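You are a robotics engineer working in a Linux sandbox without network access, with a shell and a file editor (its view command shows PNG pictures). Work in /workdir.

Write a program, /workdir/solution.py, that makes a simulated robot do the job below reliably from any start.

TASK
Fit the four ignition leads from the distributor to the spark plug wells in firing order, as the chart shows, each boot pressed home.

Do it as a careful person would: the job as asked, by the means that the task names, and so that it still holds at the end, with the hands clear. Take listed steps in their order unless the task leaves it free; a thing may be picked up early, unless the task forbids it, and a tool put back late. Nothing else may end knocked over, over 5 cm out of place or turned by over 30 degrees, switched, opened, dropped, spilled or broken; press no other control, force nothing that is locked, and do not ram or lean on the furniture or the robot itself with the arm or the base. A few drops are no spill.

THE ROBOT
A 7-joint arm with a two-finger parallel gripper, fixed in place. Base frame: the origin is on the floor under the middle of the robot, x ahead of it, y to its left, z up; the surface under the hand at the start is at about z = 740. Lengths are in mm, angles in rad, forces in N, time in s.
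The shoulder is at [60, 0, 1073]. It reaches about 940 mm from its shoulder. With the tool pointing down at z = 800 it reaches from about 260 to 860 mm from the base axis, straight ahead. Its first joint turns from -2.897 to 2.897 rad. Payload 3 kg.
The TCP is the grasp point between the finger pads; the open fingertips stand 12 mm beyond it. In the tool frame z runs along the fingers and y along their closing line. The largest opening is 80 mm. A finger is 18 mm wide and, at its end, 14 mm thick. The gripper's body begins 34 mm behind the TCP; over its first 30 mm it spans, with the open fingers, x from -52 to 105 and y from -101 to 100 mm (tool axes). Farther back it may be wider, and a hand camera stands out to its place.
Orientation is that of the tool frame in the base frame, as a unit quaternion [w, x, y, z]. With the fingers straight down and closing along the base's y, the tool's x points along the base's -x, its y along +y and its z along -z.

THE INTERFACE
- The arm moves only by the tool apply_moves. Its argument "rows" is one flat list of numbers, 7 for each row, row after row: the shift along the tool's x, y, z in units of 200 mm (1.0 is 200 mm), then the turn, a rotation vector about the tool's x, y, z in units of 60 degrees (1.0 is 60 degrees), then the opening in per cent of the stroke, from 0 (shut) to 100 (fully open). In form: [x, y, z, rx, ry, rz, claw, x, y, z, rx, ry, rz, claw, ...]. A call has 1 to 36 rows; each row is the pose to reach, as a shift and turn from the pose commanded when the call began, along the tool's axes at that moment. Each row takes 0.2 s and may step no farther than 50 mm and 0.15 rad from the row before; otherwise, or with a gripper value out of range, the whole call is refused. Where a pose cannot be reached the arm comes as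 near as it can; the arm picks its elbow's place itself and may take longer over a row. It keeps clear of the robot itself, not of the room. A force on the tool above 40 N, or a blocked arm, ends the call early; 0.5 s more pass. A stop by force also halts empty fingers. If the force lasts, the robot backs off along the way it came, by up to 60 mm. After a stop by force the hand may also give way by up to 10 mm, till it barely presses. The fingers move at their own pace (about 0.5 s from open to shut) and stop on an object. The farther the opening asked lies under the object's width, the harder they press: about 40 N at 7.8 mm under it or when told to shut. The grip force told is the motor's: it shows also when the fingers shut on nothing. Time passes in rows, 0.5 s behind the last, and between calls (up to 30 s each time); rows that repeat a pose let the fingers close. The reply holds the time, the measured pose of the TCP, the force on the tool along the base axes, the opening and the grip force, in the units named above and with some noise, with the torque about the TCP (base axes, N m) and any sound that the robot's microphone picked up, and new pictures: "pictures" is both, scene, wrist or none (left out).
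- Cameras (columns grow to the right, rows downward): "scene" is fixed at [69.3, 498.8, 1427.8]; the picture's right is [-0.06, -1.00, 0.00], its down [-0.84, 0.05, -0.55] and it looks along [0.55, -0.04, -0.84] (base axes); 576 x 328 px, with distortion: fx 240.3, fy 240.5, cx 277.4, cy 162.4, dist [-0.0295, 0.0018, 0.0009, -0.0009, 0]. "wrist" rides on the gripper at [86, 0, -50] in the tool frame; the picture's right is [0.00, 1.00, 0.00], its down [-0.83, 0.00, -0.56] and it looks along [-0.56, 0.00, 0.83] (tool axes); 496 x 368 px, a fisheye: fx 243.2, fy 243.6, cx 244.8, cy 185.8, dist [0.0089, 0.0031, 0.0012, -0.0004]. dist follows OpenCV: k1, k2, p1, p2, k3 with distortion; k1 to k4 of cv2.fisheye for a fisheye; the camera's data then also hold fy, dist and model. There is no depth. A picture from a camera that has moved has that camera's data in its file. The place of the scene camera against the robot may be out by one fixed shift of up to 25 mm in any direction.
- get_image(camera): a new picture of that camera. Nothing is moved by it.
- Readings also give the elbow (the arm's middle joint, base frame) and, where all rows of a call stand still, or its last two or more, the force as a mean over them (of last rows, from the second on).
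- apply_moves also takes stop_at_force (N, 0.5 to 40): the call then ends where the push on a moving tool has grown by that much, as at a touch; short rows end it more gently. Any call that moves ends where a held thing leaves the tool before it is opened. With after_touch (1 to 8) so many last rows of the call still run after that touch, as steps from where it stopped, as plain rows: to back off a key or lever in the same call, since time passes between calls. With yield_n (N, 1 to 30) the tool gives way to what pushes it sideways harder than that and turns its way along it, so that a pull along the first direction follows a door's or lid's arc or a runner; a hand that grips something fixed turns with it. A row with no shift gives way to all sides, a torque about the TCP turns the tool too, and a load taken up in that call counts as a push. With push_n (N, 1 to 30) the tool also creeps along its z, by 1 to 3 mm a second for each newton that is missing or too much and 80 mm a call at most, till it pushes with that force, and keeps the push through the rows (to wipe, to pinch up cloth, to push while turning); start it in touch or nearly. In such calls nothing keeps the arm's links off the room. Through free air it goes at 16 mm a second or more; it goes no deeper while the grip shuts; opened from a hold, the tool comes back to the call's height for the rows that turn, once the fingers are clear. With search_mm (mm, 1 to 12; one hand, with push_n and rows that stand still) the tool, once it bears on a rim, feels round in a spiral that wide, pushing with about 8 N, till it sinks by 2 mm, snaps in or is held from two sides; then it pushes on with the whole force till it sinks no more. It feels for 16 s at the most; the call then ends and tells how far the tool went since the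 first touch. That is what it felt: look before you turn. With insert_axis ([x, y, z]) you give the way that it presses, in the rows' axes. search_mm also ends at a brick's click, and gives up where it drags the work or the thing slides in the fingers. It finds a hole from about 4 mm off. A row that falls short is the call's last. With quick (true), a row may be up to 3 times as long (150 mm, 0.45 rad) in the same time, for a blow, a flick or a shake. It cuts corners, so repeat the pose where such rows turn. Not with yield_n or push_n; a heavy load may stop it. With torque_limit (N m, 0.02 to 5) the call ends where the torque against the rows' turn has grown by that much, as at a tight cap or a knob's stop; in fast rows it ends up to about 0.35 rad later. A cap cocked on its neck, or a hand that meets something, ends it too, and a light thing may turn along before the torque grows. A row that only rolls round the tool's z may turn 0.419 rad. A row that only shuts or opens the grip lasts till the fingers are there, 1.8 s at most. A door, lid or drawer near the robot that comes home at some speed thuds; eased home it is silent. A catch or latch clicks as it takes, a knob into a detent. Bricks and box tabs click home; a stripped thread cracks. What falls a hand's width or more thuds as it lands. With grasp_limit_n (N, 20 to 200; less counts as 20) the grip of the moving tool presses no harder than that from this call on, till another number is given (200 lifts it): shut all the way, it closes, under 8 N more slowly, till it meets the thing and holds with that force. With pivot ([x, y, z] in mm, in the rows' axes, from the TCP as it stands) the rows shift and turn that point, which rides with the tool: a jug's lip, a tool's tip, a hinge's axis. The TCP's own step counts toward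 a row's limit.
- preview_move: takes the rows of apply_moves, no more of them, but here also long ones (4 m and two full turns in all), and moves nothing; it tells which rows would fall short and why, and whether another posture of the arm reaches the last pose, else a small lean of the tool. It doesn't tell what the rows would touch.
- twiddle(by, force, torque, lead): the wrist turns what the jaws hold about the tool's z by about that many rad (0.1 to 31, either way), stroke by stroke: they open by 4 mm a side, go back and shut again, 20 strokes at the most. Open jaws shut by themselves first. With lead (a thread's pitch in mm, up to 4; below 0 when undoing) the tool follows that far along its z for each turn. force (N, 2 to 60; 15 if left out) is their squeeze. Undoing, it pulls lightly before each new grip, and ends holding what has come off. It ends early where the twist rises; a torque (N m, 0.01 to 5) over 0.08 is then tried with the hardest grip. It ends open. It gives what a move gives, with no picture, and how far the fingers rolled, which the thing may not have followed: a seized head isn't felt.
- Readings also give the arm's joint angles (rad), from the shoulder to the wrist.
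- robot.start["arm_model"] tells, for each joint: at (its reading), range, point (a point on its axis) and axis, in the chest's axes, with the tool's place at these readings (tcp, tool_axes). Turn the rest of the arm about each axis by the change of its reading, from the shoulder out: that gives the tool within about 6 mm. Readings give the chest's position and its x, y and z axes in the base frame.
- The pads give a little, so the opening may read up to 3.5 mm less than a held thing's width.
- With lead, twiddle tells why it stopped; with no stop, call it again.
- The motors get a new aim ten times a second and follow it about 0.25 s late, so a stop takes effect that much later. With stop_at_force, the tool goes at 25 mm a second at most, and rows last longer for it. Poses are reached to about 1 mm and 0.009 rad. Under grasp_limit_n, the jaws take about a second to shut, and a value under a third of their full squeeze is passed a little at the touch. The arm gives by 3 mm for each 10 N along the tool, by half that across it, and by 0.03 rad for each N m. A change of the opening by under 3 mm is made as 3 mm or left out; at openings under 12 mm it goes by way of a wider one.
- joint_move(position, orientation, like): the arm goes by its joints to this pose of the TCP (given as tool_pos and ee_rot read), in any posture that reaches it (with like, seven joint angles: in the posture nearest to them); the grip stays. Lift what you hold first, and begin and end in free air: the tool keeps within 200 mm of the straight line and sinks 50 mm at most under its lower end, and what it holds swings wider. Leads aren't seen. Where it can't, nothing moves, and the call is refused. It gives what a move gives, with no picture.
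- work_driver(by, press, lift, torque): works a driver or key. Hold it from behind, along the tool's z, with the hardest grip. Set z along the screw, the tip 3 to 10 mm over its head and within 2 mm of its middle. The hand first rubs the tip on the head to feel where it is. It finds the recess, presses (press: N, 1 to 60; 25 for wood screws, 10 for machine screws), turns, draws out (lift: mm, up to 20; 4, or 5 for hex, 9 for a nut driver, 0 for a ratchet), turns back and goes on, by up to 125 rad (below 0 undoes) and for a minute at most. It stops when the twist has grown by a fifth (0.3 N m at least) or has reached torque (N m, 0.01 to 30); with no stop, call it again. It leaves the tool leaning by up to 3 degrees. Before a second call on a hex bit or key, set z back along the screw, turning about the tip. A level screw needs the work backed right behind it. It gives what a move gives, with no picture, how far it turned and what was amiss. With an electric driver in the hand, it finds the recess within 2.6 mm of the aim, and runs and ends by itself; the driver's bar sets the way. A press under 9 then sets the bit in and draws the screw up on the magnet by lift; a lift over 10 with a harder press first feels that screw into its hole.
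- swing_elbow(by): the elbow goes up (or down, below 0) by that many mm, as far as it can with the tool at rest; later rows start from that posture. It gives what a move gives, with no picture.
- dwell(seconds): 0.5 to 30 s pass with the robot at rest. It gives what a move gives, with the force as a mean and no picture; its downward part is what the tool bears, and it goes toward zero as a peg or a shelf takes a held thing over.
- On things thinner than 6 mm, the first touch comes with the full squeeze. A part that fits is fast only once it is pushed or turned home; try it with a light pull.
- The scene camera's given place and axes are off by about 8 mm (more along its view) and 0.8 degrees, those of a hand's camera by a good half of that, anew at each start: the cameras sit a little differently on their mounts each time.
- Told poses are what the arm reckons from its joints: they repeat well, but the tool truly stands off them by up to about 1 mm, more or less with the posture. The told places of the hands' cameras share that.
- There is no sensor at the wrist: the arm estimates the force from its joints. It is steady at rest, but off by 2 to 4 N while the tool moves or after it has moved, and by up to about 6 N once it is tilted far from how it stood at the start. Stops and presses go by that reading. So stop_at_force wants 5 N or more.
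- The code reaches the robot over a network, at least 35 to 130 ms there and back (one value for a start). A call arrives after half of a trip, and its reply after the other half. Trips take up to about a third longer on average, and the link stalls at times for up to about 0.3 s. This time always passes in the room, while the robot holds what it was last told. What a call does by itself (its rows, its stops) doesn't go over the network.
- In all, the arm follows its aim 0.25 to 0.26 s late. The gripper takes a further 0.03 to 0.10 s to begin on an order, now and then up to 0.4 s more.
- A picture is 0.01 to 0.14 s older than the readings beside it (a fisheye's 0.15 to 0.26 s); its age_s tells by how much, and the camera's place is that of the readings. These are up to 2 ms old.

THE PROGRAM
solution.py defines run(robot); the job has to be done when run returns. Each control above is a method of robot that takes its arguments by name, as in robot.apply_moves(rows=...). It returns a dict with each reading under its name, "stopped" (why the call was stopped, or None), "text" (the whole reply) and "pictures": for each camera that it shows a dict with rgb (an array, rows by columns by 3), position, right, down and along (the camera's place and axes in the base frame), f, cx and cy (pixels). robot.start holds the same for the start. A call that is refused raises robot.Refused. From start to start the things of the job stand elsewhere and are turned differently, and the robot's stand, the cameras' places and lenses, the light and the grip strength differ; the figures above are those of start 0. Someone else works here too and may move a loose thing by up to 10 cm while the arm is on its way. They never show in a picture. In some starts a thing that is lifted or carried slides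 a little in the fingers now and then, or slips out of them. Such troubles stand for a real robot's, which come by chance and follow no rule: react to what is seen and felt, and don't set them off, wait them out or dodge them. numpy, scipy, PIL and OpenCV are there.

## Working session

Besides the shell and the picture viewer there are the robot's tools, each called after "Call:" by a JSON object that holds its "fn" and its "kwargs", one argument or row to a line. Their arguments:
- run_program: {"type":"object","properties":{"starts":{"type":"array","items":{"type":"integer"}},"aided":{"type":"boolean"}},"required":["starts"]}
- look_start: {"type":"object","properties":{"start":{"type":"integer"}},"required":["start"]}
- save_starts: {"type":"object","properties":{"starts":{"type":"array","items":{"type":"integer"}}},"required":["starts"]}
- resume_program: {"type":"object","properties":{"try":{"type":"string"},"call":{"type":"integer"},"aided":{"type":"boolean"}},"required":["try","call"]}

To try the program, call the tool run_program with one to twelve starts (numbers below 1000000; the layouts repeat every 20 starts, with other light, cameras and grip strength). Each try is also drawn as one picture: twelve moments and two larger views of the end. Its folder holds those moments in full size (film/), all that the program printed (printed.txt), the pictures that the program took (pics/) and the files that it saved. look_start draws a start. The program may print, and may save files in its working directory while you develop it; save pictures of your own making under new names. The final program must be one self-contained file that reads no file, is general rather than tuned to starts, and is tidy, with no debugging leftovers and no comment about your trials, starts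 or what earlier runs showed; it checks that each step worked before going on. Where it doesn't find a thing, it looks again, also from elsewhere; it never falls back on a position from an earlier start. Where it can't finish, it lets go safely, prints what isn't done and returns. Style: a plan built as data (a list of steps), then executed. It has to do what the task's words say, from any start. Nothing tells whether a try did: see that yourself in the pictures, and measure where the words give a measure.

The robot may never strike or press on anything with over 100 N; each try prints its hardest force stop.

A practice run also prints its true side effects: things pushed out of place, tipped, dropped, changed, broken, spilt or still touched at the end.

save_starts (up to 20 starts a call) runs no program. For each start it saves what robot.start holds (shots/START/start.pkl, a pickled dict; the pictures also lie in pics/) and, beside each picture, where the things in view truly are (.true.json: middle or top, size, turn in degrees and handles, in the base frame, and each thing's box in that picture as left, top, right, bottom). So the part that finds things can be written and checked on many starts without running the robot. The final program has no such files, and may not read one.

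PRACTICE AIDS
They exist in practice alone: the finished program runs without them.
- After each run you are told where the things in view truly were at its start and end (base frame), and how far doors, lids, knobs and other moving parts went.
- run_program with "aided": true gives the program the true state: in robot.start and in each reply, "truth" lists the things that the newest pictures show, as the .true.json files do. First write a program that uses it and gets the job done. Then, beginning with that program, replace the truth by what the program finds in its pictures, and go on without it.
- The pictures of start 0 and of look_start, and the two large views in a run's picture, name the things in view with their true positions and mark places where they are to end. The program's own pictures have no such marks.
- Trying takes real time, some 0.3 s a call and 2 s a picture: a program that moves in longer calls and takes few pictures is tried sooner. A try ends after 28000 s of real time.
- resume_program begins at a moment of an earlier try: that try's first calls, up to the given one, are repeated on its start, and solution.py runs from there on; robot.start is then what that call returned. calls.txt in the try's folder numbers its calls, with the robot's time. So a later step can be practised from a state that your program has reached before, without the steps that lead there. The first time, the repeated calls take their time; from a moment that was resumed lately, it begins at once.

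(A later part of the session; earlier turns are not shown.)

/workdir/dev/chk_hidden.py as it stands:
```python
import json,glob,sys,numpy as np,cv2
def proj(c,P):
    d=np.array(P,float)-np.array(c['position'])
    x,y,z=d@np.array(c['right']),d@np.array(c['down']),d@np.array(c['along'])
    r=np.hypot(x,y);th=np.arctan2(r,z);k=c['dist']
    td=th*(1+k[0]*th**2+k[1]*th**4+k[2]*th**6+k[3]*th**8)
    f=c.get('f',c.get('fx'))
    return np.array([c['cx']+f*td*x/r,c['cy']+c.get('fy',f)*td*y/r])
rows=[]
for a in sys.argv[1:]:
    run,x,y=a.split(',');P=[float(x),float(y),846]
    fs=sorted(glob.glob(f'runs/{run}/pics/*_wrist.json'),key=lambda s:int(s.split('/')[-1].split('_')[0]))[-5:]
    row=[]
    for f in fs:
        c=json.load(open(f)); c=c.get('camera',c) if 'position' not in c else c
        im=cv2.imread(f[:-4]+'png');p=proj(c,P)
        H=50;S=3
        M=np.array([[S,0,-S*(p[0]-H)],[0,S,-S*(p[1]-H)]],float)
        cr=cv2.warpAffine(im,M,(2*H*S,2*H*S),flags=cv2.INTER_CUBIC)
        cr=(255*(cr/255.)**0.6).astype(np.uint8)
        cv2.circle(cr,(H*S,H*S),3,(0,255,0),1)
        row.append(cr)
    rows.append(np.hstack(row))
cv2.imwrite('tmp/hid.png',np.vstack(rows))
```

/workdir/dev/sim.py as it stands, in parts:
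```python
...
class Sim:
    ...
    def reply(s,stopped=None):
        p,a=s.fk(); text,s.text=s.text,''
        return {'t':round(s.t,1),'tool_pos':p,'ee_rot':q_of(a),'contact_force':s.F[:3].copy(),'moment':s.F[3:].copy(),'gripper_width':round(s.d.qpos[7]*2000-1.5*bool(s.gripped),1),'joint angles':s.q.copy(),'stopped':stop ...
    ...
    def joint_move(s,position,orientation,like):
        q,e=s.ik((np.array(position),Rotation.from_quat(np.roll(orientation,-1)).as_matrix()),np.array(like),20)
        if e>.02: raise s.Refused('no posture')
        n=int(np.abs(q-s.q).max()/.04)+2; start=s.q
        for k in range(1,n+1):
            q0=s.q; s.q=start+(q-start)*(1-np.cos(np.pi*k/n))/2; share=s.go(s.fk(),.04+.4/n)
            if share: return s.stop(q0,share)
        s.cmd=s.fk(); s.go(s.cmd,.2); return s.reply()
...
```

View /workdir/tmp/hid.png

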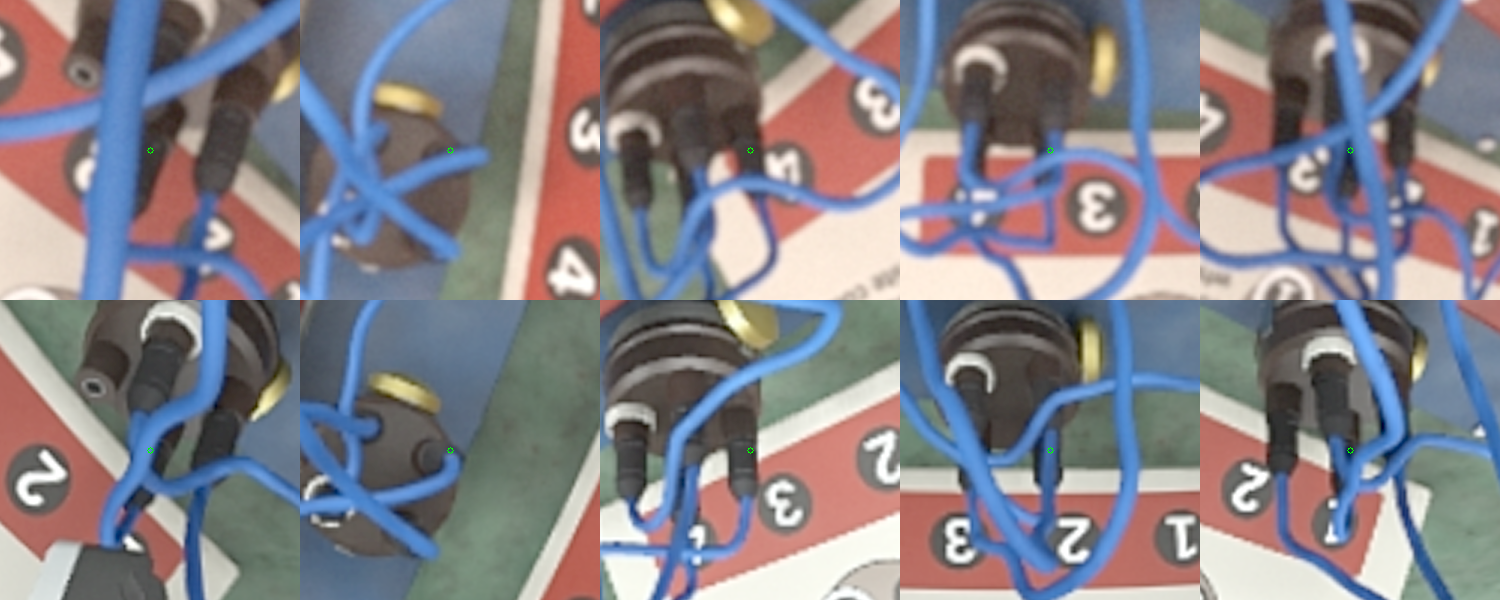

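Call:
{"fn": "run_program", "kwargs": {
  "starts": [412,413,414,415,416,417,418,419,420,427,431,432]
}}

```text
start 412: the program ran to its end; ended at 1199 s after 463 calls; force stops 0; side effects: none; picture: runs/045_start412/film.png
truly, at the start (base frame, mm): ignition lead middle [183.0, 780.0, 744.0]; spark plug boot middle [91.0, 710.0, 749.0], turned -42.0 degrees; distributor boot middle [130.0, 684.0, 748.0], turned -41.0 degrees; ignition lead middle [222.0, 712.0, 744.0]; spark plug boot middle [154.0, 618.0, 749.0], turned -24.0 degrees; distributor boot middle [199.0, 606.0, 748.0], turned -24.0 degrees; ignition lead middle [760.0, 364.0, 749.0]; spark plug boot middle [645.0, 353.0, 750.0], turned -74.0 degrees; distributor boot middle [664.0, 314.0, 749.0], turned -75.0 degrees; ignition lead middle [779.0, 355.0, 744.0]; spark plug boot middle [716.0, 253.0, 749.0], turned -21.0 degrees; distributor boot middle [784.0, 246.0, 748.0], turned -12.0 degrees
truly, at the end (base frame, mm): ignition lead middle [455.0, 529.0, 935.0]; spark plug boot middle [450.0, 477.0, 813.0], turned -51.0 degrees; distributor boot middle [476.0, 589.0, 846.0], turned 137.0 degrees; ignition lead middle [413.0, 604.0, 883.0]; spark plug boot middle [334.0, 593.0, 813.0], turned -47.0 degrees; distributor boot middle [504.0, 560.0, 846.0], turned -13.0 degrees; ignition lead middle [512.0, 533.0, 853.0]; spark plug boot middle [508.0, 419.0, 813.0], turned 80.0 degrees; distributor boot middle [505.0, 617.0, 846.0], turned -140.0 degrees; ignition lead middle [448.0, 571.0, 930.0]; spark plug boot middle [392.0, 535.0, 813.0], turned -45.0 degrees; distributor boot middle [532.0, 589.0, 846.0], turned 33.0 degrees
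seat the second lead's distributor boot: the boot is not home yet
All four leads are fitted.

start 413: the program ran to its end; ended at 1093 s after 452 calls; force stops 0; side effects: none; picture: runs/045_start413/film.png
truly, at the start (base frame, mm): ignition lead middle [548.0, 638.0, 744.0]; spark plug boot middle [447.0, 584.0, 749.0], turned -50.0 degrees; distributor boot middle [481.0, 552.0, 748.0], turned -50.0 degrees; ignition lead middle [530.0, 500.0, 744.0]; spark plug boot middle [424.0, 454.0, 749.0], turned -55.0 degrees; distributor boot middle [456.0, 420.0, 748.0], turned -55.0 degrees; ignition lead middle [532.0, -168.0, 744.0]; spark plug boot middle [449.0, -89.0, 749.0], turned -122.0 degrees; distributor boot middle [430.0, -131.0, 748.0], turned -122.0 degrees; ignition lead middle [549.0, -278.0, 744.0]; spark plug boot middle [469.0, -195.0, 749.0], turned -124.0 degrees; distributor boot middle [448.0, -237.0, 748.0], turned -124.0 degrees
truly, at the end (base frame, mm): ignition lead middle [573.0, 186.0, 930.0]; spark plug boot middle [505.0, 201.0, 813.0], turned -104.0 degrees; distributor boot middle [643.0, 140.0, 846.0], turned -3.0 degrees; ignition lead middle [544.0, 167.0, 930.0]; spark plug boot middle [505.0, 119.0, 813.0], turned -84.0 degrees; distributor boot middle [603.0, 180.0, 846.0], turned -14.0 degrees; ignition lead middle [553.0, 226.0, 930.0]; spark plug boot middle [505.0, 283.0, 813.0], turned -61.0 degrees; distributor boot middle [603.0, 140.0, 846.0], turned -15.0 degrees; ignition lead middle [566.0, 104.0, 925.0]; spark plug boot middle [505.0, 37.0, 813.0], turned 64.0 degrees; distributor boot middle [643.0, 180.0, 846.0], turned 66.0 degrees
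All four leads are fitted.

start 414: the program ran to its end; ended at 963 s after 386 calls; force stops 0; side effects: none; picture: runs/045_start414/film.png
truly, at the start (base frame, mm): ignition lead middle [206.0, 703.0, 744.0]; spark plug boot middle [103.0, 652.0, 749.0], turned -52.0 degrees; distributor boot middle [136.0, 620.0, 748.0], turned -52.0 degrees; ignition lead middle [245.0, 554.0, 744.0]; spark plug boot middle [166.0, 485.0, 749.0], turned -53.0 degrees; distributor boot middle [198.0, 452.0, 748.0], turned -53.0 degrees; ignition lead middle [570.0, 230.0, 744.0]; spark plug boot middle [478.0, 162.0, 749.0], turned -42.0 degrees; distributor boot middle [516.0, 136.0, 748.0], turned -42.0 degrees; ignition lead middle [767.0, 269.0, 744.0]; spark plug boot middle [679.0, 194.0, 749.0], turned -39.0 degrees; distributor boot middle [719.0, 171.0, 748.0], turned -39.0 degrees
truly, at the end (base frame, mm): ignition lead middle [449.0, 509.0, 927.0]; spark plug boot middle [392.0, 464.0, 813.0], turned -66.0 degrees; ignition lead middle [404.0, 526.0, 924.0]; spark plug boot middle [334.0, 522.0, 813.0], turned -28.0 degrees; distributor boot middle [504.0, 490.0, 846.0], turned -26.0 degrees; ignition lead middle [457.0, 454.0, 936.0]; spark plug boot middle [450.0, 406.0, 813.0], turned -38.0 degrees; distributor boot middle [476.0, 518.0, 846.0], turned 161.0 degrees; ignition lead middle [495.0, 440.0, 924.0]; spark plug boot middle [508.0, 348.0, 813.0], turned 89.0 degrees; distributor boot middle [504.0, 546.0, 846.0], turned 70.0 degrees
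All four leads are fitted.

start 415: the program ran to its end; ended at 990 s after 382 calls; force stops 0; side effects: none; picture: runs/045_start415/film.png
truly, at the start (base frame, mm): ignition lead middle [228.0, 745.0, 744.0]; spark plug boot middle [153.0, 658.0, 749.0], turned -29.0 degrees; distributor boot middle [196.0, 641.0, 748.0], turned -30.0 degrees; ignition lead middle [194.0, 562.0, 744.0]; spark plug boot middle [94.0, 506.0, 749.0], turned -49.0 degrees; distributor boot middle [129.0, 475.0, 748.0], turned -49.0 degrees; ignition lead middle [615.0, 174.0, 744.0]; spark plug boot middle [500.0, 165.0, 749.0], turned -74.0 degrees; distributor boot middle [519.0, 123.0, 748.0], turned -74.0 degrees; ignition lead middle [716.0, 172.0, 747.0]; spark plug boot middle [601.0, 160.0, 750.0], turned -74.0 degrees; distributor boot middle [621.0, 119.0, 748.0], turned -73.0 degrees
truly, at the end (base frame, mm): ignition lead middle [416.0, 463.0, 931.0]; spark plug boot middle [357.0, 429.0, 814.0], turned -73.0 degrees; distributor boot middle [497.0, 483.0, 846.0], turned 23.0 degrees; ignition lead middle [416.0, 429.0, 933.0]; spark plug boot middle [414.0, 371.0, 813.0], turned -38.0 degrees; distributor boot middle [440.0, 483.0, 846.0], turned 42.0 degrees; ignition lead middle [466.0, 405.0, 925.0]; spark plug boot middle [472.0, 313.0, 813.0], turned 112.0 degrees; distributor boot middle [469.0, 512.0, 846.0], turned 102.0 degrees; ignition lead middle [376.0, 476.0, 931.0]; spark plug boot middle [299.0, 486.0, 813.0], turned -9.0 degrees; distributor boot middle [469.0, 455.0, 846.0], turned 12.0 degrees
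All four leads are fitted.

start 416: the program ran to its end; ended at 2189 s after 850 calls; force stops 2, the hardest at 55 N; side effects: none; picture: runs/045_start416/film.png
truly, at the start (base frame, mm): ignition lead middle [88.0, 709.0, 744.0]; spark plug boot middle [-12.0, 652.0, 749.0], turned -49.0 degrees; distributor boot middle [23.0, 622.0, 748.0], turned -49.0 degrees; ignition lead middle [145.0, 546.0, 744.0]; spark plug boot middle [55.0, 475.0, 749.0], turned -41.0 degrees; distributor boot middle [94.0, 450.0, 748.0], turned -41.0 degrees; ignition lead middle [554.0, 313.0, 744.0]; spark plug boot middle [470.0, 234.0, 749.0], turned -35.0 degrees; distributor boot middle [511.0, 213.0, 748.0], turned -35.0 degrees; ignition lead middle [643.0, 226.0, 744.0]; spark plug boot middle [604.0, 117.0, 749.0], turned -8.0 degrees; distributor boot middle [650.0, 117.0, 748.0], turned -8.0 degrees
truly, at the end (base frame, mm): ignition lead middle [329.0, 431.0, 919.0]; spark plug boot middle [344.0, 371.0, 813.0], turned -30.0 degrees; distributor boot middle [370.0, 483.0, 846.0], turned 55.0 degrees; ignition lead middle [419.0, 395.0, 905.0]; spark plug boot middle [402.0, 312.0, 813.0], turned 118.0 degrees; distributor boot middle [398.0, 511.0, 846.0], turned 111.0 degrees; ignition lead middle [346.0, 480.0, 923.0]; spark plug boot middle [286.0, 429.0, 813.0], turned -67.0 degrees; distributor boot middle [426.0, 483.0, 846.0], turned 22.0 degrees; ignition lead middle [309.0, 469.0, 932.0]; spark plug boot middle [228.0, 486.0, 813.0], turned -21.0 degrees; distributor boot middle [398.0, 454.0, 846.0], turned 50.0 degrees
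seat the fourth lead's plug boot: the arm was stopped: stopped in row 7: the held thing left the tool; the commanded pose is now the measured one
seat the fourth lead's plug boot: the arm was stopped: the force on the tool passed its limit at 50 N (the readings are from after the stop); the commanded pose is now the measured one
check all boots: the arm was stopped: stopped in row 12: the force on the tool changed by as much as was asked; the commanded pose now lies on the row's line, as far along as the tool got
check all boots: the boot is not home yet
check all boots: the fingers did not close on the distributor boot alone
check all boots: the fingers did not close on the distributor boot alone
check all boots: the arm was stopped: stopped in row 12: the force on the tool changed by as much as was asked; the commanded pose now lies on the row's line, as far along as the tool got
check all boots: a boot had come loose
All four leads are fitted.

start 417: the program ran to its end; ended at 1120 s after 459 calls; force stops 0; side effects: none; picture: runs/045_start417/film.png
truly, at the start (base frame, mm): ignition lead middle [270.0, 697.0, 746.0]; spark plug boot middle [166.0, 761.0, 749.0], turned -111.0 degrees; distributor boot middle [160.0, 672.0, 749.0], turned -93.0 degrees; ignition lead middle [199.0, 612.0, 744.0]; spark plug boot middle [138.0, 514.0, 749.0], turned -22.0 degrees; distributor boot middle [183.0, 504.0, 748.0], turned -21.0 degrees; ignition lead middle [691.0, 201.0, 745.0]; spark plug boot middle [580.0, 169.0, 750.0], turned -63.0 degrees; distributor boot middle [608.0, 131.0, 748.0], turned -62.0 degrees; ignition lead middle [591.0, 196.0, 744.0]; spark plug boot middle [495.0, 132.0, 749.0], turned -45.0 degrees; distributor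 boot middle [532.0, 104.0, 748.0], turned -46.0 degrees
truly, at the end (base frame, mm): ignition lead middle [414.0, 443.0, 931.0]; spark plug boot middle [334.0, 451.0, 813.0], turned -41.0 degrees; distributor boot middle [504.0, 419.0, 846.0], turned 3.0 degrees; ignition lead middle [452.0, 393.0, 933.0]; spark plug boot middle [450.0, 335.0, 813.0], turned -36.0 degrees; distributor boot middle [476.0, 447.0, 846.0], turned 37.0 degrees; ignition lead middle [502.0, 368.0, 925.0]; spark plug boot middle [508.0, 277.0, 813.0], turned 106.0 degrees; distributor boot middle [504.0, 476.0, 846.0], turned 99.0 degrees; ignition lead middle [450.0, 429.0, 930.0]; spark plug boot middle [392.0, 393.0, 813.0], turned -60.0 degrees; distributor boot middle [533.0, 448.0, 846.0], turned 28.0 degrees
All four leads are fitted.

start 418: the program ran to its end; ended at 2107 s after 824 calls; force stops 1, the hardest at 40 N; side effects: none; picture: runs/045_start418/film.png
truly, at the start (base frame, mm): ignition lead middle [161.0, 723.0, 744.0]; spark plug boot middle [59.0, 669.0, 749.0], turned -51.0 degrees; distributor boot middle [93.0, 637.0, 748.0], turned -51.0 degrees; ignition lead middle [228.0, 694.0, 744.0]; spark plug boot middle [139.0, 621.0, 749.0], turned -39.0 degrees; distributor boot middle [179.0, 597.0, 748.0], turned -39.0 degrees; ignition lead middle [493.0, 286.0, 744.0]; spark plug boot middle [380.0, 265.0, 749.0], turned -45.0 degrees; distributor boot middle [417.0, 237.0, 748.0], turned -45.0 degrees; ignition lead middle [721.0, 201.0, 744.0]; spark plug boot middle [620.0, 144.0, 749.0], turned -49.0 degrees; distributor boot middle [655.0, 114.0, 748.0], turned -49.0 degrees
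truly, at the end (base frame, mm): ignition lead middle [441.0, 491.0, 934.0]; spark plug boot middle [414.0, 441.0, 813.0], turned -58.0 degrees; distributor boot middle [441.0, 554.0, 846.0], turned -174.0 degrees; ignition lead middle [430.0, 513.0, 931.0]; spark plug boot middle [356.0, 499.0, 813.0], turned 163.0 degrees; ignition lead middle [441.0, 482.0, 913.0]; spark plug boot middle [472.0, 383.0, 813.0], turned 142.0 degrees; distributor boot middle [469.0, 582.0, 846.0], turned 143.0 degrees; ignition lead middle [373.0, 558.0, 928.0]; spark plug boot middle [299.0, 557.0, 813.0], turned -33.0 degrees; distributor boot middle [468.0, 525.0, 846.0], turned 16.0 degrees
seat the third lead's distributor boot: the fingers did not close on the distributor boot alone
seat the third lead's distributor boot: the boot is not home yet
seat the third lead's distributor boot: the boot is not home yet
seat the third lead's distributor boot: the boot is not home yet
seat the third lead's distributor boot: the boot is not home yet
seat the third lead's distributor boot: the fingers did not close on the distributor boot alone
seat the third lead's distributor boot: something is in the fingers' way
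All four leads are fitted.

start 419: the program ran to its end; ended at 1537 s after 631 calls; force stops 0; side effects: none; picture: runs/045_start419/film.png
truly, at the start (base frame, mm): ignition lead middle [155.0, 754.0, 744.0]; spark plug boot middle [40.0, 749.0, 749.0], turned -76.0 degrees; distributor boot middle [57.0, 706.0, 748.0], turned -76.0 degrees; ignition lead middle [212.0, 684.0, 744.0]; spark plug boot middle [105.0, 662.0, 749.0], turned -76.0 degrees; distributor boot middle [122.0, 619.0, 748.0], turned -76.0 degrees; ignition lead middle [486.0, 297.0, 750.0]; spark plug boot middle [380.0, 278.0, 753.0], turned 92.0 degrees; distributor boot middle [395.0, 241.0, 748.0], turned 127.0 degrees; ignition lead middle [535.0, 262.0, 746.0]; spark plug boot middle [496.0, 152.0, 749.0], turned -8.0 degrees; distributor boot middle [553.0, 155.0, 748.0], turned -6.0 degrees
truly, at the end (base frame, mm): ignition lead middle [351.0, 499.0, 934.0]; spark plug boot middle [344.0, 441.0, 813.0], turned -52.0 degrees; distributor boot middle [370.0, 554.0, 846.0], turned 75.0 degrees; ignition lead middle [296.0, 562.0, 919.0]; spark plug boot middle [228.0, 557.0, 813.0], turned -37.0 degrees; distributor boot middle [398.0, 525.0, 846.0], turned 8.0 degrees; ignition lead middle [356.0, 507.0, 929.0]; spark plug boot middle [286.0, 499.0, 813.0], turned 153.0 degrees; distributor boot middle [426.0, 554.0, 846.0], turned -82.0 degrees; ignition lead middle [381.0, 468.0, 910.0]; spark plug boot middle [402.0, 384.0, 813.0], turned 125.0 degrees; distributor boot middle [398.0, 582.0, 846.0], turned 124.0 degrees
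seat the third lead's distributor boot: the fingers did not close on the distributor boot alone
seat the third lead's distributor boot: the boot is not home yet
seat the fourth lead's plug boot: the boot found no way in
All four leads are fitted.

start 420: the program ran to its end; ended at 1994 s after 867 calls; force stops 0; side effects: none; picture: runs/045_start420/film.png
truly, at the start (base frame, mm): ignition lead middle [193.0, 645.0, 744.0]; spark plug boot middle [80.0, 620.0, 749.0], turned -66.0 degrees; distributor boot middle [105.0, 581.0, 748.0], turned -67.0 degrees; ignition lead middle [165.0, 548.0, 744.0]; spark plug boot middle [55.0, 512.0, 749.0], turned -60.0 degrees; distributor boot middle [83.0, 475.0, 748.0], turned -60.0 degrees; ignition lead middle [439.0, 231.0, 789.0]; spark plug boot middle [376.0, 167.0, 750.0], turned -38.0 degrees; distributor boot middle [416.0, 143.0, 748.0], turned -38.0 degrees; ignition lead middle [591.0, 43.0, 744.0]; spark plug boot middle [476.0, 47.0, 749.0], turned -81.0 degrees; distributor boot middle [490.0, 3.0, 748.0], turned -81.0 degrees; firing order chart middle [516.0, 662.0, 873.0], turned -43.0 degrees
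truly, at the end (base frame, mm): ignition lead middle [358.0, 394.0, 921.0]; spark plug boot middle [379.0, 335.0, 813.0], turned -33.0 degrees; distributor boot middle [405.0, 447.0, 846.0], turned 55.0 degrees; ignition lead middle [340.0, 466.0, 848.0]; spark plug boot middle [263.0, 451.0, 813.0], turned -19.0 degrees; distributor boot middle [433.0, 419.0, 846.0], turned 28.0 degrees; ignition lead middle [395.0, 394.0, 917.0]; spark plug boot middle [321.0, 393.0, 813.0], turned 96.0 degrees; distributor boot middle [462.0, 448.0, 846.0], turned -119.0 degrees; ignition lead middle [432.0, 368.0, 925.0]; spark plug boot middle [437.0, 277.0, 813.0], turned 111.0 degrees; distributor boot middle [433.0, 476.0, 846.0], turned 110.0 degrees
seat the first lead's plug boot: the arm fell short
seat the fourth lead's plug boot: the arm has no way to do it
seat the fourth lead's plug boot: the plug boot is no longer where it was
seat the fourth lead's distributor boot: the fingers did not close on the distributor boot alone
seat the fourth lead's distributor boot: the fingers did not close on the distributor boot alone
All four leads are fitted.

start 427: the program ran to its end; ended at 1280 s after 528 calls; force stops 0; side effects: none; picture: runs/045_start427/film.png
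truly, at the start (base frame, mm): ignition lead middle [176.0, 742.0, 744.0]; spark plug boot middle [87.0, 668.0, 749.0], turned -39.0 degrees; distributor boot middle [127.0, 644.0, 748.0], turned -39.0 degrees; ignition lead middle [209.0, 456.0, 790.0]; spark plug boot middle [119.0, 433.0, 750.0], turned -56.0 degrees; distributor boot middle [150.0, 398.0, 748.0], turned -58.0 degrees; ignition lead middle [484.0, 199.0, 744.0]; spark plug boot middle [400.0, 116.0, 749.0], turned -20.0 degrees; distributor boot middle [445.0, 107.0, 748.0], turned -20.0 degrees; ignition lead middle [677.0, 119.0, 744.0]; spark plug boot middle [567.0, 84.0, 749.0], turned -61.0 degrees; distributor boot middle [595.0, 47.0, 748.0], turned -61.0 degrees
truly, at the end (base frame, mm): ignition lead middle [428.0, 368.0, 925.0]; spark plug boot middle [437.0, 277.0, 813.0], turned 108.0 degrees; distributor boot middle [434.0, 476.0, 846.0], turned 97.0 degrees; ignition lead middle [333.0, 388.0, 883.0]; spark plug boot middle [263.0, 451.0, 813.0], turned -10.0 degrees; distributor boot middle [433.0, 419.0, 846.0], turned -36.0 degrees; ignition lead middle [382.0, 458.0, 914.0]; spark plug boot middle [321.0, 393.0, 813.0], turned -48.0 degrees; distributor boot middle [462.0, 447.0, 846.0], turned 47.0 degrees; ignition lead middle [376.0, 388.0, 933.0]; spark plug boot middle [379.0, 335.0, 813.0], turned -22.0 degrees; distributor boot middle [405.0, 448.0, 846.0], turned 74.0 degrees
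All four leads are fitted.

start 431: the program ran to its end; ended at 1348 s after 542 calls; force stops 0; side effects: none; picture: runs/045_start431/film.png
truly, at the start (base frame, mm): ignition lead middle [159.0, 812.0, 744.0]; ignition lead middle [684.0, 447.0, 744.0]; spark plug boot middle [591.0, 380.0, 749.0], turned -43.0 degrees; distributor boot middle [626.0, 356.0, 748.0], turned -46.0 degrees; ignition lead middle [648.0, 321.0, 744.0]; spark plug boot middle [551.0, 258.0, 749.0], turned -47.0 degrees; distributor boot middle [588.0, 230.0, 748.0], turned -45.0 degrees
truly, at the end (base frame, mm): ignition lead middle [460.0, 546.0, 924.0]; spark plug boot middle [472.0, 454.0, 813.0], turned 83.0 degrees; distributor boot middle [469.0, 652.0, 846.0], turned 60.0 degrees; ignition lead middle [416.0, 598.0, 931.0]; spark plug boot middle [356.0, 570.0, 813.0], turned -46.0 degrees; distributor boot middle [497.0, 624.0, 846.0], turned 62.0 degrees; ignition lead middle [423.0, 563.0, 936.0]; spark plug boot middle [414.0, 512.0, 813.0], turned -45.0 degrees; distributor boot middle [440.0, 625.0, 846.0], turned 163.0 degrees; ignition lead middle [387.0, 648.0, 874.0]; spark plug boot middle [298.0, 628.0, 813.0], turned -30.0 degrees; distributor boot middle [468.0, 596.0, 846.0], turned 13.0 degrees
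seat the second lead's distributor boot: the boot is not home yet
All four leads are fitted.

start 432: the program ran to its end; ended at 1315 s after 498 calls; force stops 0; side effects: none; picture: runs/045_start432/film.png
truly, at the start (base frame, mm): ignition lead middle [183.0, 780.0, 744.0]; spark plug boot middle [91.0, 710.0, 749.0], turned -42.0 degrees; distributor boot middle [130.0, 684.0, 748.0], turned -41.0 degrees; ignition lead middle [222.0, 712.0, 744.0]; spark plug boot middle [154.0, 618.0, 749.0], turned -24.0 degrees; distributor boot middle [199.0, 606.0, 748.0], turned -24.0 degrees; ignition lead middle [760.0, 364.0, 749.0]; spark plug boot middle [645.0, 353.0, 750.0], turned -74.0 degrees; distributor boot middle [664.0, 314.0, 749.0], turned -75.0 degrees; ignition lead middle [779.0, 355.0, 744.0]; spark plug boot middle [716.0, 253.0, 749.0], turned -21.0 degrees; distributor boot middle [784.0, 246.0, 748.0], turned -12.0 degrees
truly, at the end (base frame, mm): ignition lead middle [501.0, 526.0, 850.0]; spark plug boot middle [508.0, 419.0, 813.0], turned 80.0 degrees; ignition lead middle [453.0, 531.0, 934.0]; spark plug boot middle [450.0, 477.0, 813.0], turned -53.0 degrees; distributor boot middle [476.0, 589.0, 846.0], turned 104.0 degrees; ignition lead middle [422.0, 609.0, 881.0]; spark plug boot middle [334.0, 593.0, 813.0], turned -47.0 degrees; distributor boot middle [504.0, 560.0, 846.0], turned -6.0 degrees; ignition lead middle [447.0, 577.0, 929.0]; spark plug boot middle [392.0, 535.0, 814.0], turned -47.0 degrees
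seat the second lead's distributor boot: the boot is not home yet
seat the second lead's distributor boot: the boot is not home yet
All four leads are fitted.
```

```bash
cd /workdir && cp solution.py tmp/solution_final_044.py && grep -v "apply_moves$\|get_image$\|joint_move$\|preview_move$\|dwell$" runs/045_start416/calls.txt | cut -c1-220 | tail -20; sed -n 1,3p runs/045_start416/calls.txt; for s in 044_start404 044_start411 045_start414 045_start418 045_start432; do tail -1 runs/$s/calls.txt; done; cat runs/045_start416/pics/$(ls runs/045_start416/pics | grep json | tail -1) | cut -c1-700
```

```text
388 954.4 s swing_elbow
1 0.1 s get_image
2 0.5 s get_image
3 4.0 s joint_move
444 1106.2 s joint_move
853 2115.4 s joint_move
385 962.9 s joint_move
824 2107.2 s joint_move
496 1314.6 s joint_move
{"position": [367.9, 193.1, 1019.3], "right": [-0.9994, -0.0354, 0.002], "down": [-0.019, 0.5837, 0.8117], "along": [-0.0299, 0.8111, -0.584], "f": 243.2, "cx": 244.8, "cy": 185.8, "fy": 243.6, "dist": [0.0089, 0.0031, 0.0012, -0.0004], "model": "fisheye", "age_s": 0.158}
```

View /workdir/runs/045_start416/film.png

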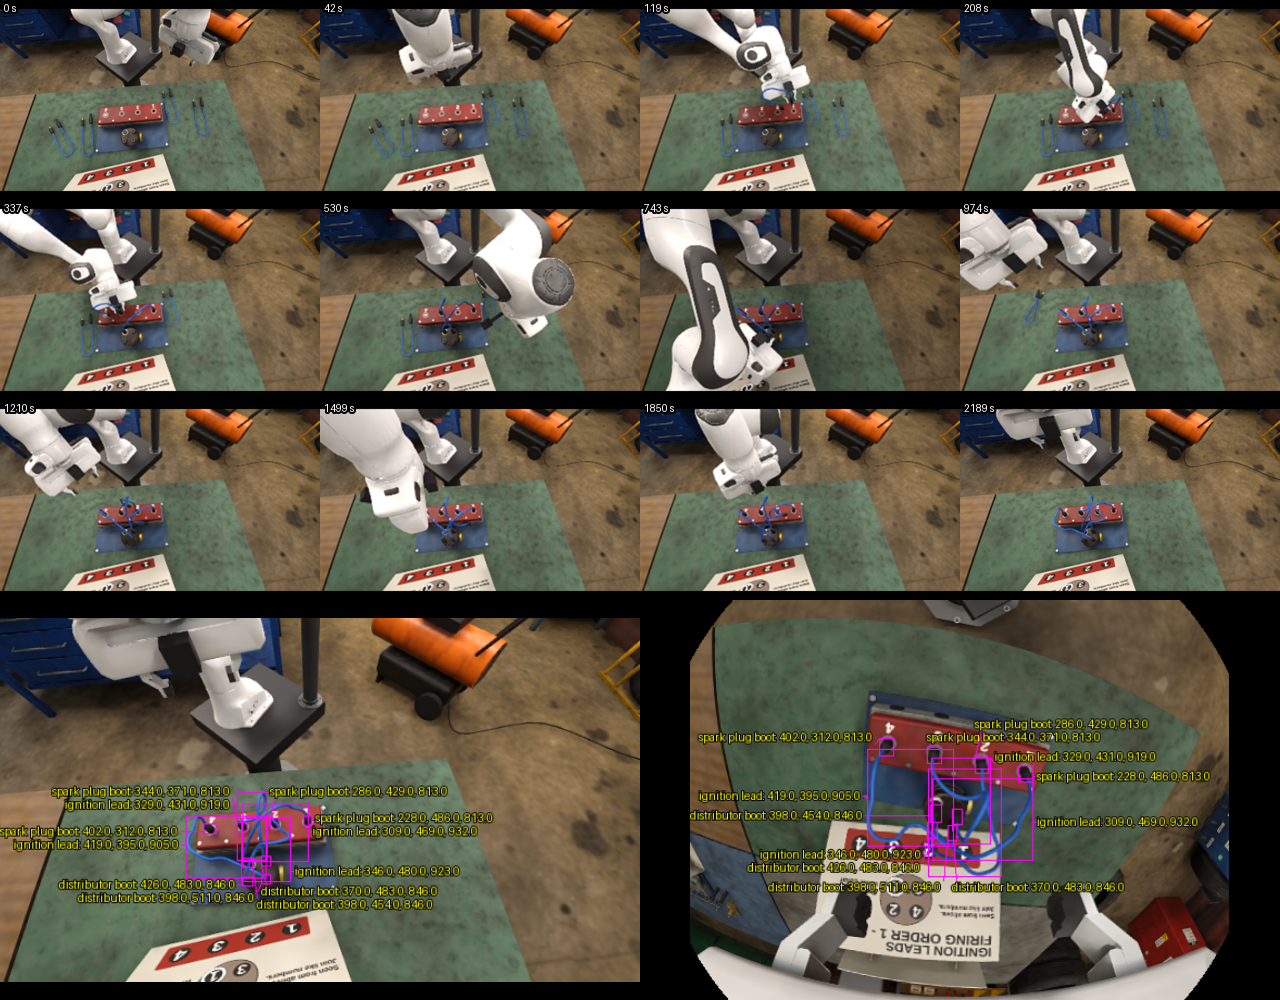

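```bash
cd /workdir && cat > dev/look_only.py <<'EOF'
import numpy as np
from scipy.spatial.transform import Rotation as R


def run(robot):
    seen = {}
    def note(reply):
        t = reply.get("truth") or []
        if isinstance(t, dict):
            t = [x for v in t.values() for x in (v if isinstance(v, list) else [v])]
        for thing in t:
            if isinstance(thing, dict) and "distributor boot" in str(thing.get("name", thing.get("what", thing))):
                m = thing.get("middle")
                seen[tuple(int(round(v / 8)) for v in m[:2])] = m
    note(robot.get_image(camera="wrist"))
    note(robot.get_image(camera="scene"))
    if not seen:
        print(str(robot.start.get("truth"))[:600])
    p = np.array(robot.start["tool_pos"])
    c = np.mean(list(seen.values()), 0) if seen else p * [1.5, 1.5, 1]
    b = np.arctan2(c[1], c[0] - 60)
    for turn, back in ((0.6, 120), (-0.6, 120), (0.3, 60)):
        a = b + turn
        f = np.array([np.cos(a), np.sin(a), 0])
        z = np.array([0, 0, -1.0])
        q = R.from_matrix(np.column_stack([-f, np.cross(z, -f), z])).as_quat()
        place = c - back * f
        try:
            robot.joint_move(position=[place[0], place[1], 1090], orientation=[q[3], q[0], q[1], q[2]])
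        except robot.Refused as why:
            print("refused", why)
        note(robot.get_image(camera="wrist"))
    print("distributor boots:", list(seen.values()))
EOF
cp dev/look_only.py solution.py; python - <<'EOF'
import glob,json
f=glob.glob('/workdir/shots/*/pics/*wrist*.true.json')+glob.glob('/workdir/shots/*/*wrist*.true.json')
print(f[:1]); print(open(f[0]).read()[:400])
EOF
```

```text
['/workdir/shots/3/pics/000_wrist.true.json']
{"time_s": 0.0, "things": [{"name": "ignition lead", "centre": [175.0, 762.0, 744.0], "corners": [[107.0, 709.0, 748.0], [243.0, 769.0, 743.0], [228.0, 807.0, 743.0], [89.0, 751.0, 749.0]], "top_z": 749.0, "box": [412, -62, 510, 69]}, {"name": "spark plug boot", "centre": [61.0, 740.0, 749.0], "size": [19.0, 19.0, 62.0], "yaw": -67.0, "tilt": 90, "foot_top_z": [740.0, 759.0]}, {"name": "distributo
```

Call:
{"fn": "resume_program", "kwargs": {
  "try": "045_start432",
  "call": 496,
  "aided": true
}}

```text
start 432: the program crashed; ended at 1309 s after 1 calls; force stops 0; side effects: none; picture: runs/046_start432/film.png
truly, at the start (base frame, mm): ignition lead middle [183.0, 780.0, 744.0]; spark plug boot middle [91.0, 710.0, 749.0], turned -42.0 degrees; distributor boot middle [130.0, 684.0, 748.0], turned -41.0 degrees; ignition lead middle [222.0, 712.0, 744.0]; spark plug boot middle [154.0, 618.0, 749.0], turned -24.0 degrees; distributor boot middle [199.0, 606.0, 748.0], turned -24.0 degrees; ignition lead middle [760.0, 364.0, 749.0]; spark plug boot middle [645.0, 353.0, 750.0], turned -74.0 degrees; distributor boot middle [664.0, 314.0, 749.0], turned -75.0 degrees; ignition lead middle [779.0, 355.0, 744.0]; spark plug boot middle [716.0, 253.0, 749.0], turned -21.0 degrees; distributor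 boot middle [784.0, 246.0, 748.0], turned -12.0 degrees
truly, at the end (base frame, mm): ignition lead middle [502.0, 523.0, 852.0]; spark plug boot middle [508.0, 419.0, 813.0], turned 80.0 degrees; ignition lead middle [463.0, 528.0, 935.0]; spark plug boot middle [450.0, 477.0, 813.0], turned -53.0 degrees; distributor boot middle [476.0, 589.0, 846.0], turned 104.0 degrees; ignition lead middle [426.0, 609.0, 876.0]; spark plug boot middle [334.0, 593.0, 813.0], turned -46.0 degrees; distributor boot middle [504.0, 560.0, 846.0], turned -6.0 degrees; ignition lead middle [444.0, 555.0, 945.0]; spark plug boot middle [408.0, 576.0, 841.0], turned -49.0 degrees; distributor boot middle [434.0, 541.0, 834.0], turned -49.0 degrees
Traceback (most recent call last):
  File "solution.py", line 15, in run
    note(robot.get_image(camera="wrist"))
    ~~~~^^^^^^^^^^^^^^^^^^^^^^^^^^^^^^^^^
  File "solution.py", line 14, in note
    seen[tuple(int(round(v / 8)) for v in m[:2])] = m
                                          ~^^^^
TypeError: 'NoneType' object is not subscriptable
```

```bash
cd /workdir && sed -i 's/thing.get("middle")/thing.get("centre")/' dev/look_only.py && cp dev/look_only.py solution.py && python dev/chk_hidden.py 045_start414,533,518 045_start418,497,554 045_start432,533,589 045_start432,505,617
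```

```text
(no output)
```

View /workdir/tmp/hid.png

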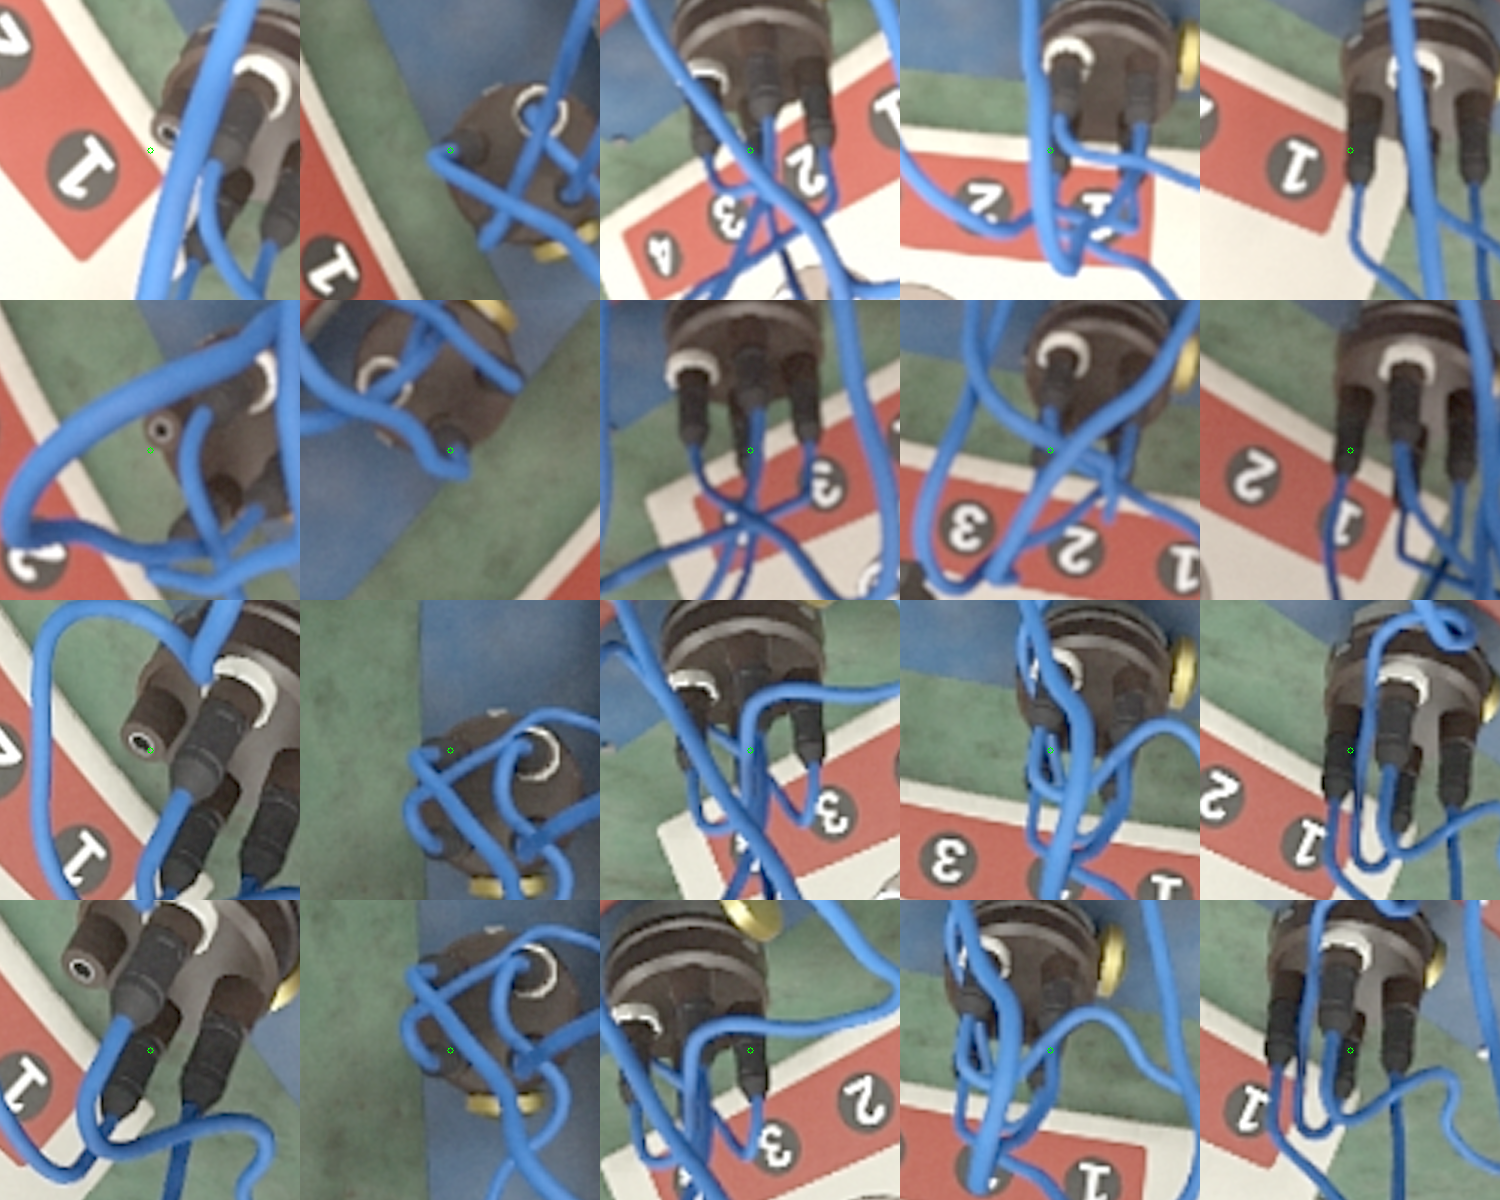

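Call:
{"fn": "resume_program", "kwargs": {
  "try": "045_start418",
  "call": 824,
  "aided": true
}}

```text
start 418: the program ran to its end; ended at 2115 s after 8 calls; force stops 1, the hardest at 40 N; side effects: none; picture: runs/047_start418/film.png
truly, at the start (base frame, mm): ignition lead middle [161.0, 723.0, 744.0]; spark plug boot middle [59.0, 669.0, 749.0], turned -51.0 degrees; distributor boot middle [93.0, 637.0, 748.0], turned -51.0 degrees; ignition lead middle [228.0, 694.0, 744.0]; spark plug boot middle [139.0, 621.0, 749.0], turned -39.0 degrees; distributor boot middle [179.0, 597.0, 748.0], turned -39.0 degrees; ignition lead middle [493.0, 286.0, 744.0]; spark plug boot middle [380.0, 265.0, 749.0], turned -45.0 degrees; distributor boot middle [417.0, 237.0, 748.0], turned -45.0 degrees; ignition lead middle [721.0, 201.0, 744.0]; spark plug boot middle [620.0, 144.0, 749.0], turned -49.0 degrees; distributor boot middle [655.0, 114.0, 748.0], turned -49.0 degrees
truly, at the end (base frame, mm): ignition lead middle [441.0, 491.0, 934.0]; spark plug boot middle [414.0, 441.0, 813.0], turned -58.0 degrees; distributor boot middle [441.0, 554.0, 846.0], turned -174.0 degrees; ignition lead middle [430.0, 513.0, 931.0]; spark plug boot middle [356.0, 499.0, 813.0], turned 163.0 degrees; ignition lead middle [441.0, 482.0, 913.0]; spark plug boot middle [472.0, 383.0, 813.0], turned 142.0 degrees; ignition lead middle [373.0, 558.0, 928.0]; spark plug boot middle [299.0, 557.0, 813.0], turned -33.0 degrees; distributor boot middle [468.0, 525.0, 846.0], turned 16.0 degrees; firing order chart middle [664.0, 698.0, 873.0], turned -46.0 degrees
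distributor boots: [[441.0, 554.0, 846.0], [497.0, 554.0, 846.0], [469.0, 582.0, 846.0], [468.0, 525.0, 846.0]]
```

```bash
cd /workdir && cp tmp/solution_final_044.py solution.py && cmp solution.py runs/045_start432/solution.py
```

```text
(no output)
```

```bash
cd /workdir && grep -n -i -E "trial|\bstarts?\b [0-9]|debug|truth|todo|earlier run|layout|imwrite|pickle|np\.load|np\.save|print\(" solution.py; sed -n 1,40p solution.py; python -m pyflakes solution.py 2>&1 | head -5; cp dev/look_only.py solution.py
```

```text
2317:                print(f"{step.goal}: {trouble}")
2343:            print("Not done:", "; ".join(left.goal for left in plan[index:]))
2345:    print("All four leads are fitted.")
"""Fit four ignition leads between the distributor and the spark plug wells.

Lengths are in mm and angles in rad, in the robot's base frame unless a name says otherwise.
The engine frame has its origin on the valve cover midway between the wells; u runs from
well 1 to well 4 and v toward the distributor.
"""
from collections import Counter
from collections.abc import Callable
from contextlib import suppress
from dataclasses import dataclass, field, replace
from functools import cached_property, partial
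from itertools import permutations, product

import cv2
import numpy as np
from scipy import ndimage
from scipy.optimize import least_squares
from scipy.spatial import cKDTree
from scipy.spatial.transform import Rotation

DEG = np.pi / 180
UP = np.array([0.0, 0.0, 1.0])

TABLE_Z = 740.0
TABLE_COLOUR = np.array([86.0, 100.0, 77.0])
COVER_HEIGHT = 70.0
WELLS = np.array([[u, 0.0, 0.0] for u in (-123, -41, 41, 123)])
TOWERS = np.array([[20, 98, 26.4], [-20, 98, 26.4], [-20, 138, 26.4], [20, 138, 26.4]])  # clockwise
CHART_LEAN = 28 * DEG
CHART_TOWERS = np.array([[26, 148], [-26, 148], [-26, 200], [26, 200]])  # across and up its face, clockwise


class Trouble(Exception):
    """A step did not work."""


# ---------------------------------------------------------------- geometry

def unit(v):
    v = np.asarray(v, float)
python3.13: No module named pyflakes
```

Call:
{"fn": "resume_program", "kwargs": {
  "try": "045_start414",
  "call": 385,
  "aided": true
}}

```text
start 414: the program ran to its end; ended at 969 s after 8 calls; force stops 0; side effects: none; picture: runs/048_start414/film.png
truly, at the start (base frame, mm): ignition lead middle [206.0, 703.0, 744.0]; spark plug boot middle [103.0, 652.0, 749.0], turned -52.0 degrees; distributor boot middle [136.0, 620.0, 748.0], turned -52.0 degrees; ignition lead middle [245.0, 554.0, 744.0]; spark plug boot middle [166.0, 485.0, 749.0], turned -53.0 degrees; distributor boot middle [198.0, 452.0, 748.0], turned -53.0 degrees; ignition lead middle [570.0, 230.0, 744.0]; spark plug boot middle [478.0, 162.0, 749.0], turned -42.0 degrees; distributor boot middle [516.0, 136.0, 748.0], turned -42.0 degrees; ignition lead middle [767.0, 269.0, 744.0]; spark plug boot middle [679.0, 194.0, 749.0], turned -39.0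 degrees; distributor boot middle [719.0, 171.0, 748.0], turned -39.0 degrees
truly, at the end (base frame, mm): ignition lead middle [553.0, 547.0, 939.0]; spark plug boot middle [444.0, 496.0, 903.0], turned 42.0 degrees; distributor boot middle [512.0, 521.0, 837.0], turned 30.0 degrees; ignition lead middle [404.0, 526.0, 924.0]; spark plug boot middle [334.0, 522.0, 813.0], turned -28.0 degrees; distributor boot middle [504.0, 490.0, 846.0], turned -26.0 degrees; ignition lead middle [462.0, 453.0, 935.0]; spark plug boot middle [450.0, 406.0, 813.0], turned -38.0 degrees; distributor boot middle [476.0, 518.0, 846.0], turned 160.0 degrees; ignition lead middle [495.0, 439.0, 925.0]; spark plug boot middle [508.0, 348.0, 813.0], turned 89.0 degrees; distributor boot middle [504.0, 546.0, 848.0], turned 71.0 degrees; firing order chart middle [731.0, 583.0, 873.0], turned -43.0 degrees
distributor boots: [[512.0, 521.0, 837.0], [504.0, 490.0, 846.0], [476.0, 518.0, 846.0], [504.0, 546.0, 848.0]]
```

Call:
{"fn": "resume_program", "kwargs": {
  "try": "044_start404",
  "call": 444,
  "aided": true
}}

```text
start 404: the program ran to its end; ended at 1114 s after 8 calls; force stops 0; side effects: none; picture: runs/049_start404/film.png
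truly, at the start (base frame, mm): ignition lead middle [185.0, 728.0, 744.0]; spark plug boot middle [86.0, 668.0, 749.0], turned -48.0 degrees; distributor boot middle [122.0, 639.0, 748.0], turned -48.0 degrees; ignition lead middle [300.0, 634.0, 744.0]; spark plug boot middle [192.0, 620.0, 749.0], turned -82.0 degrees; distributor boot middle [205.0, 575.0, 748.0], turned -82.0 degrees; ignition lead middle [665.0, 289.0, 744.0]; spark plug boot middle [563.0, 236.0, 749.0], turned -51.0 degrees; distributor boot middle [597.0, 204.0, 748.0], turned -51.0 degrees; ignition lead middle [784.0, 253.0, 744.0]; spark plug boot middle [708.0, 166.0, 749.0], turned -30.0 degrees; distributor boot middle [751.0, 149.0, 748.0], turned -30.0 degrees
truly, at the end (base frame, mm): ignition lead middle [536.0, 500.0, 905.0]; spark plug boot middle [485.0, 441.0, 813.0], turned -66.0 degrees; distributor boot middle [511.0, 554.0, 846.0], turned 50.0 degrees; ignition lead middle [462.0, 577.0, 888.0]; spark plug boot middle [369.0, 557.0, 813.0], turned -126.0 degrees; distributor boot middle [539.0, 525.0, 846.0], turned -84.0 degrees; ignition lead middle [485.0, 531.0, 932.0]; spark plug boot middle [427.0, 499.0, 813.0], turned -44.0 degrees; distributor boot middle [567.0, 554.0, 846.0], turned 52.0 degrees; ignition lead middle [528.0, 479.0, 924.0]; spark plug boot middle [543.0, 383.0, 813.0], turned 67.0 degrees; distributor boot middle [540.0, 582.0, 846.0], turned 21.0 degrees; firing order chart middle [586.0, 754.0, 873.0], turned -39.0 degrees
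distributor boots: [[511.0, 554.0, 846.0], [539.0, 525.0, 846.0], [567.0, 554.0, 846.0], [540.0, 582.0, 846.0]]
```

Call:
{"fn": "resume_program", "kwargs": {
  "try": "044_start411",
  "call": 853,
  "aided": true
}}

```text
start 411: the program ran to its end; ended at 2127 s after 8 calls; force stops 1, the hardest at 42 N; side effects: none; picture: runs/050_start411/film.png
truly, at the start (base frame, mm): ignition lead middle [159.0, 812.0, 744.0]; spark plug boot middle [44.0, 811.0, 749.0], turned -78.0 degrees; distributor boot middle [60.0, 767.0, 748.0], turned -78.0 degrees; ignition lead middle [254.0, 749.0, 744.0]; spark plug boot middle [161.0, 680.0, 749.0], turned -42.0 degrees; distributor boot middle [200.0, 654.0, 748.0], turned -42.0 degrees; ignition lead middle [684.0, 447.0, 744.0]; spark plug boot middle [591.0, 380.0, 749.0], turned -43.0 degrees; distributor boot middle [626.0, 356.0, 748.0], turned -46.0 degrees; ignition lead middle [648.0, 321.0, 744.0]; spark plug boot middle [551.0, 258.0, 749.0], turned -47.0 degrees; distributor boot middle [588.0, 230.0, 748.0], turned -45.0 degrees
truly, at the end (base frame, mm): ignition lead middle [425.0, 559.0, 936.0]; spark plug boot middle [415.0, 512.0, 813.0], turned -36.0 degrees; distributor boot middle [441.0, 624.0, 846.0], turned -171.0 degrees; ignition lead middle [625.0, 546.0, 750.0]; spark plug boot middle [514.0, 576.0, 758.0], turned -94.0 degrees; distributor boot middle [517.0, 537.0, 756.0], turned -97.0 degrees; ignition lead middle [437.0, 613.0, 905.0]; spark plug boot middle [367.0, 628.0, 833.0], turned -130.0 degrees; distributor boot middle [421.0, 606.0, 794.0], turned -152.0 degrees; ignition lead middle [366.0, 631.0, 877.0]; spark plug boot middle [298.0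, 628.0, 813.0], turned -28.0 degrees; distributor boot middle [469.0, 596.0, 846.0], turned 19.0 degrees; firing order chart middle [628.0, 780.0, 873.0], turned -48.0 degrees
distributor boots: [[441.0, 624.0, 846.0], [517.0, 537.0, 756.0], [421.0, 606.0, 794.0], [469.0, 596.0, 846.0]]
```

```bash
cd /workdir && cp tmp/solution_final_044.py solution.py && cmp solution.py runs/045_start432/solution.py && echo restored
```

```text
restored
```

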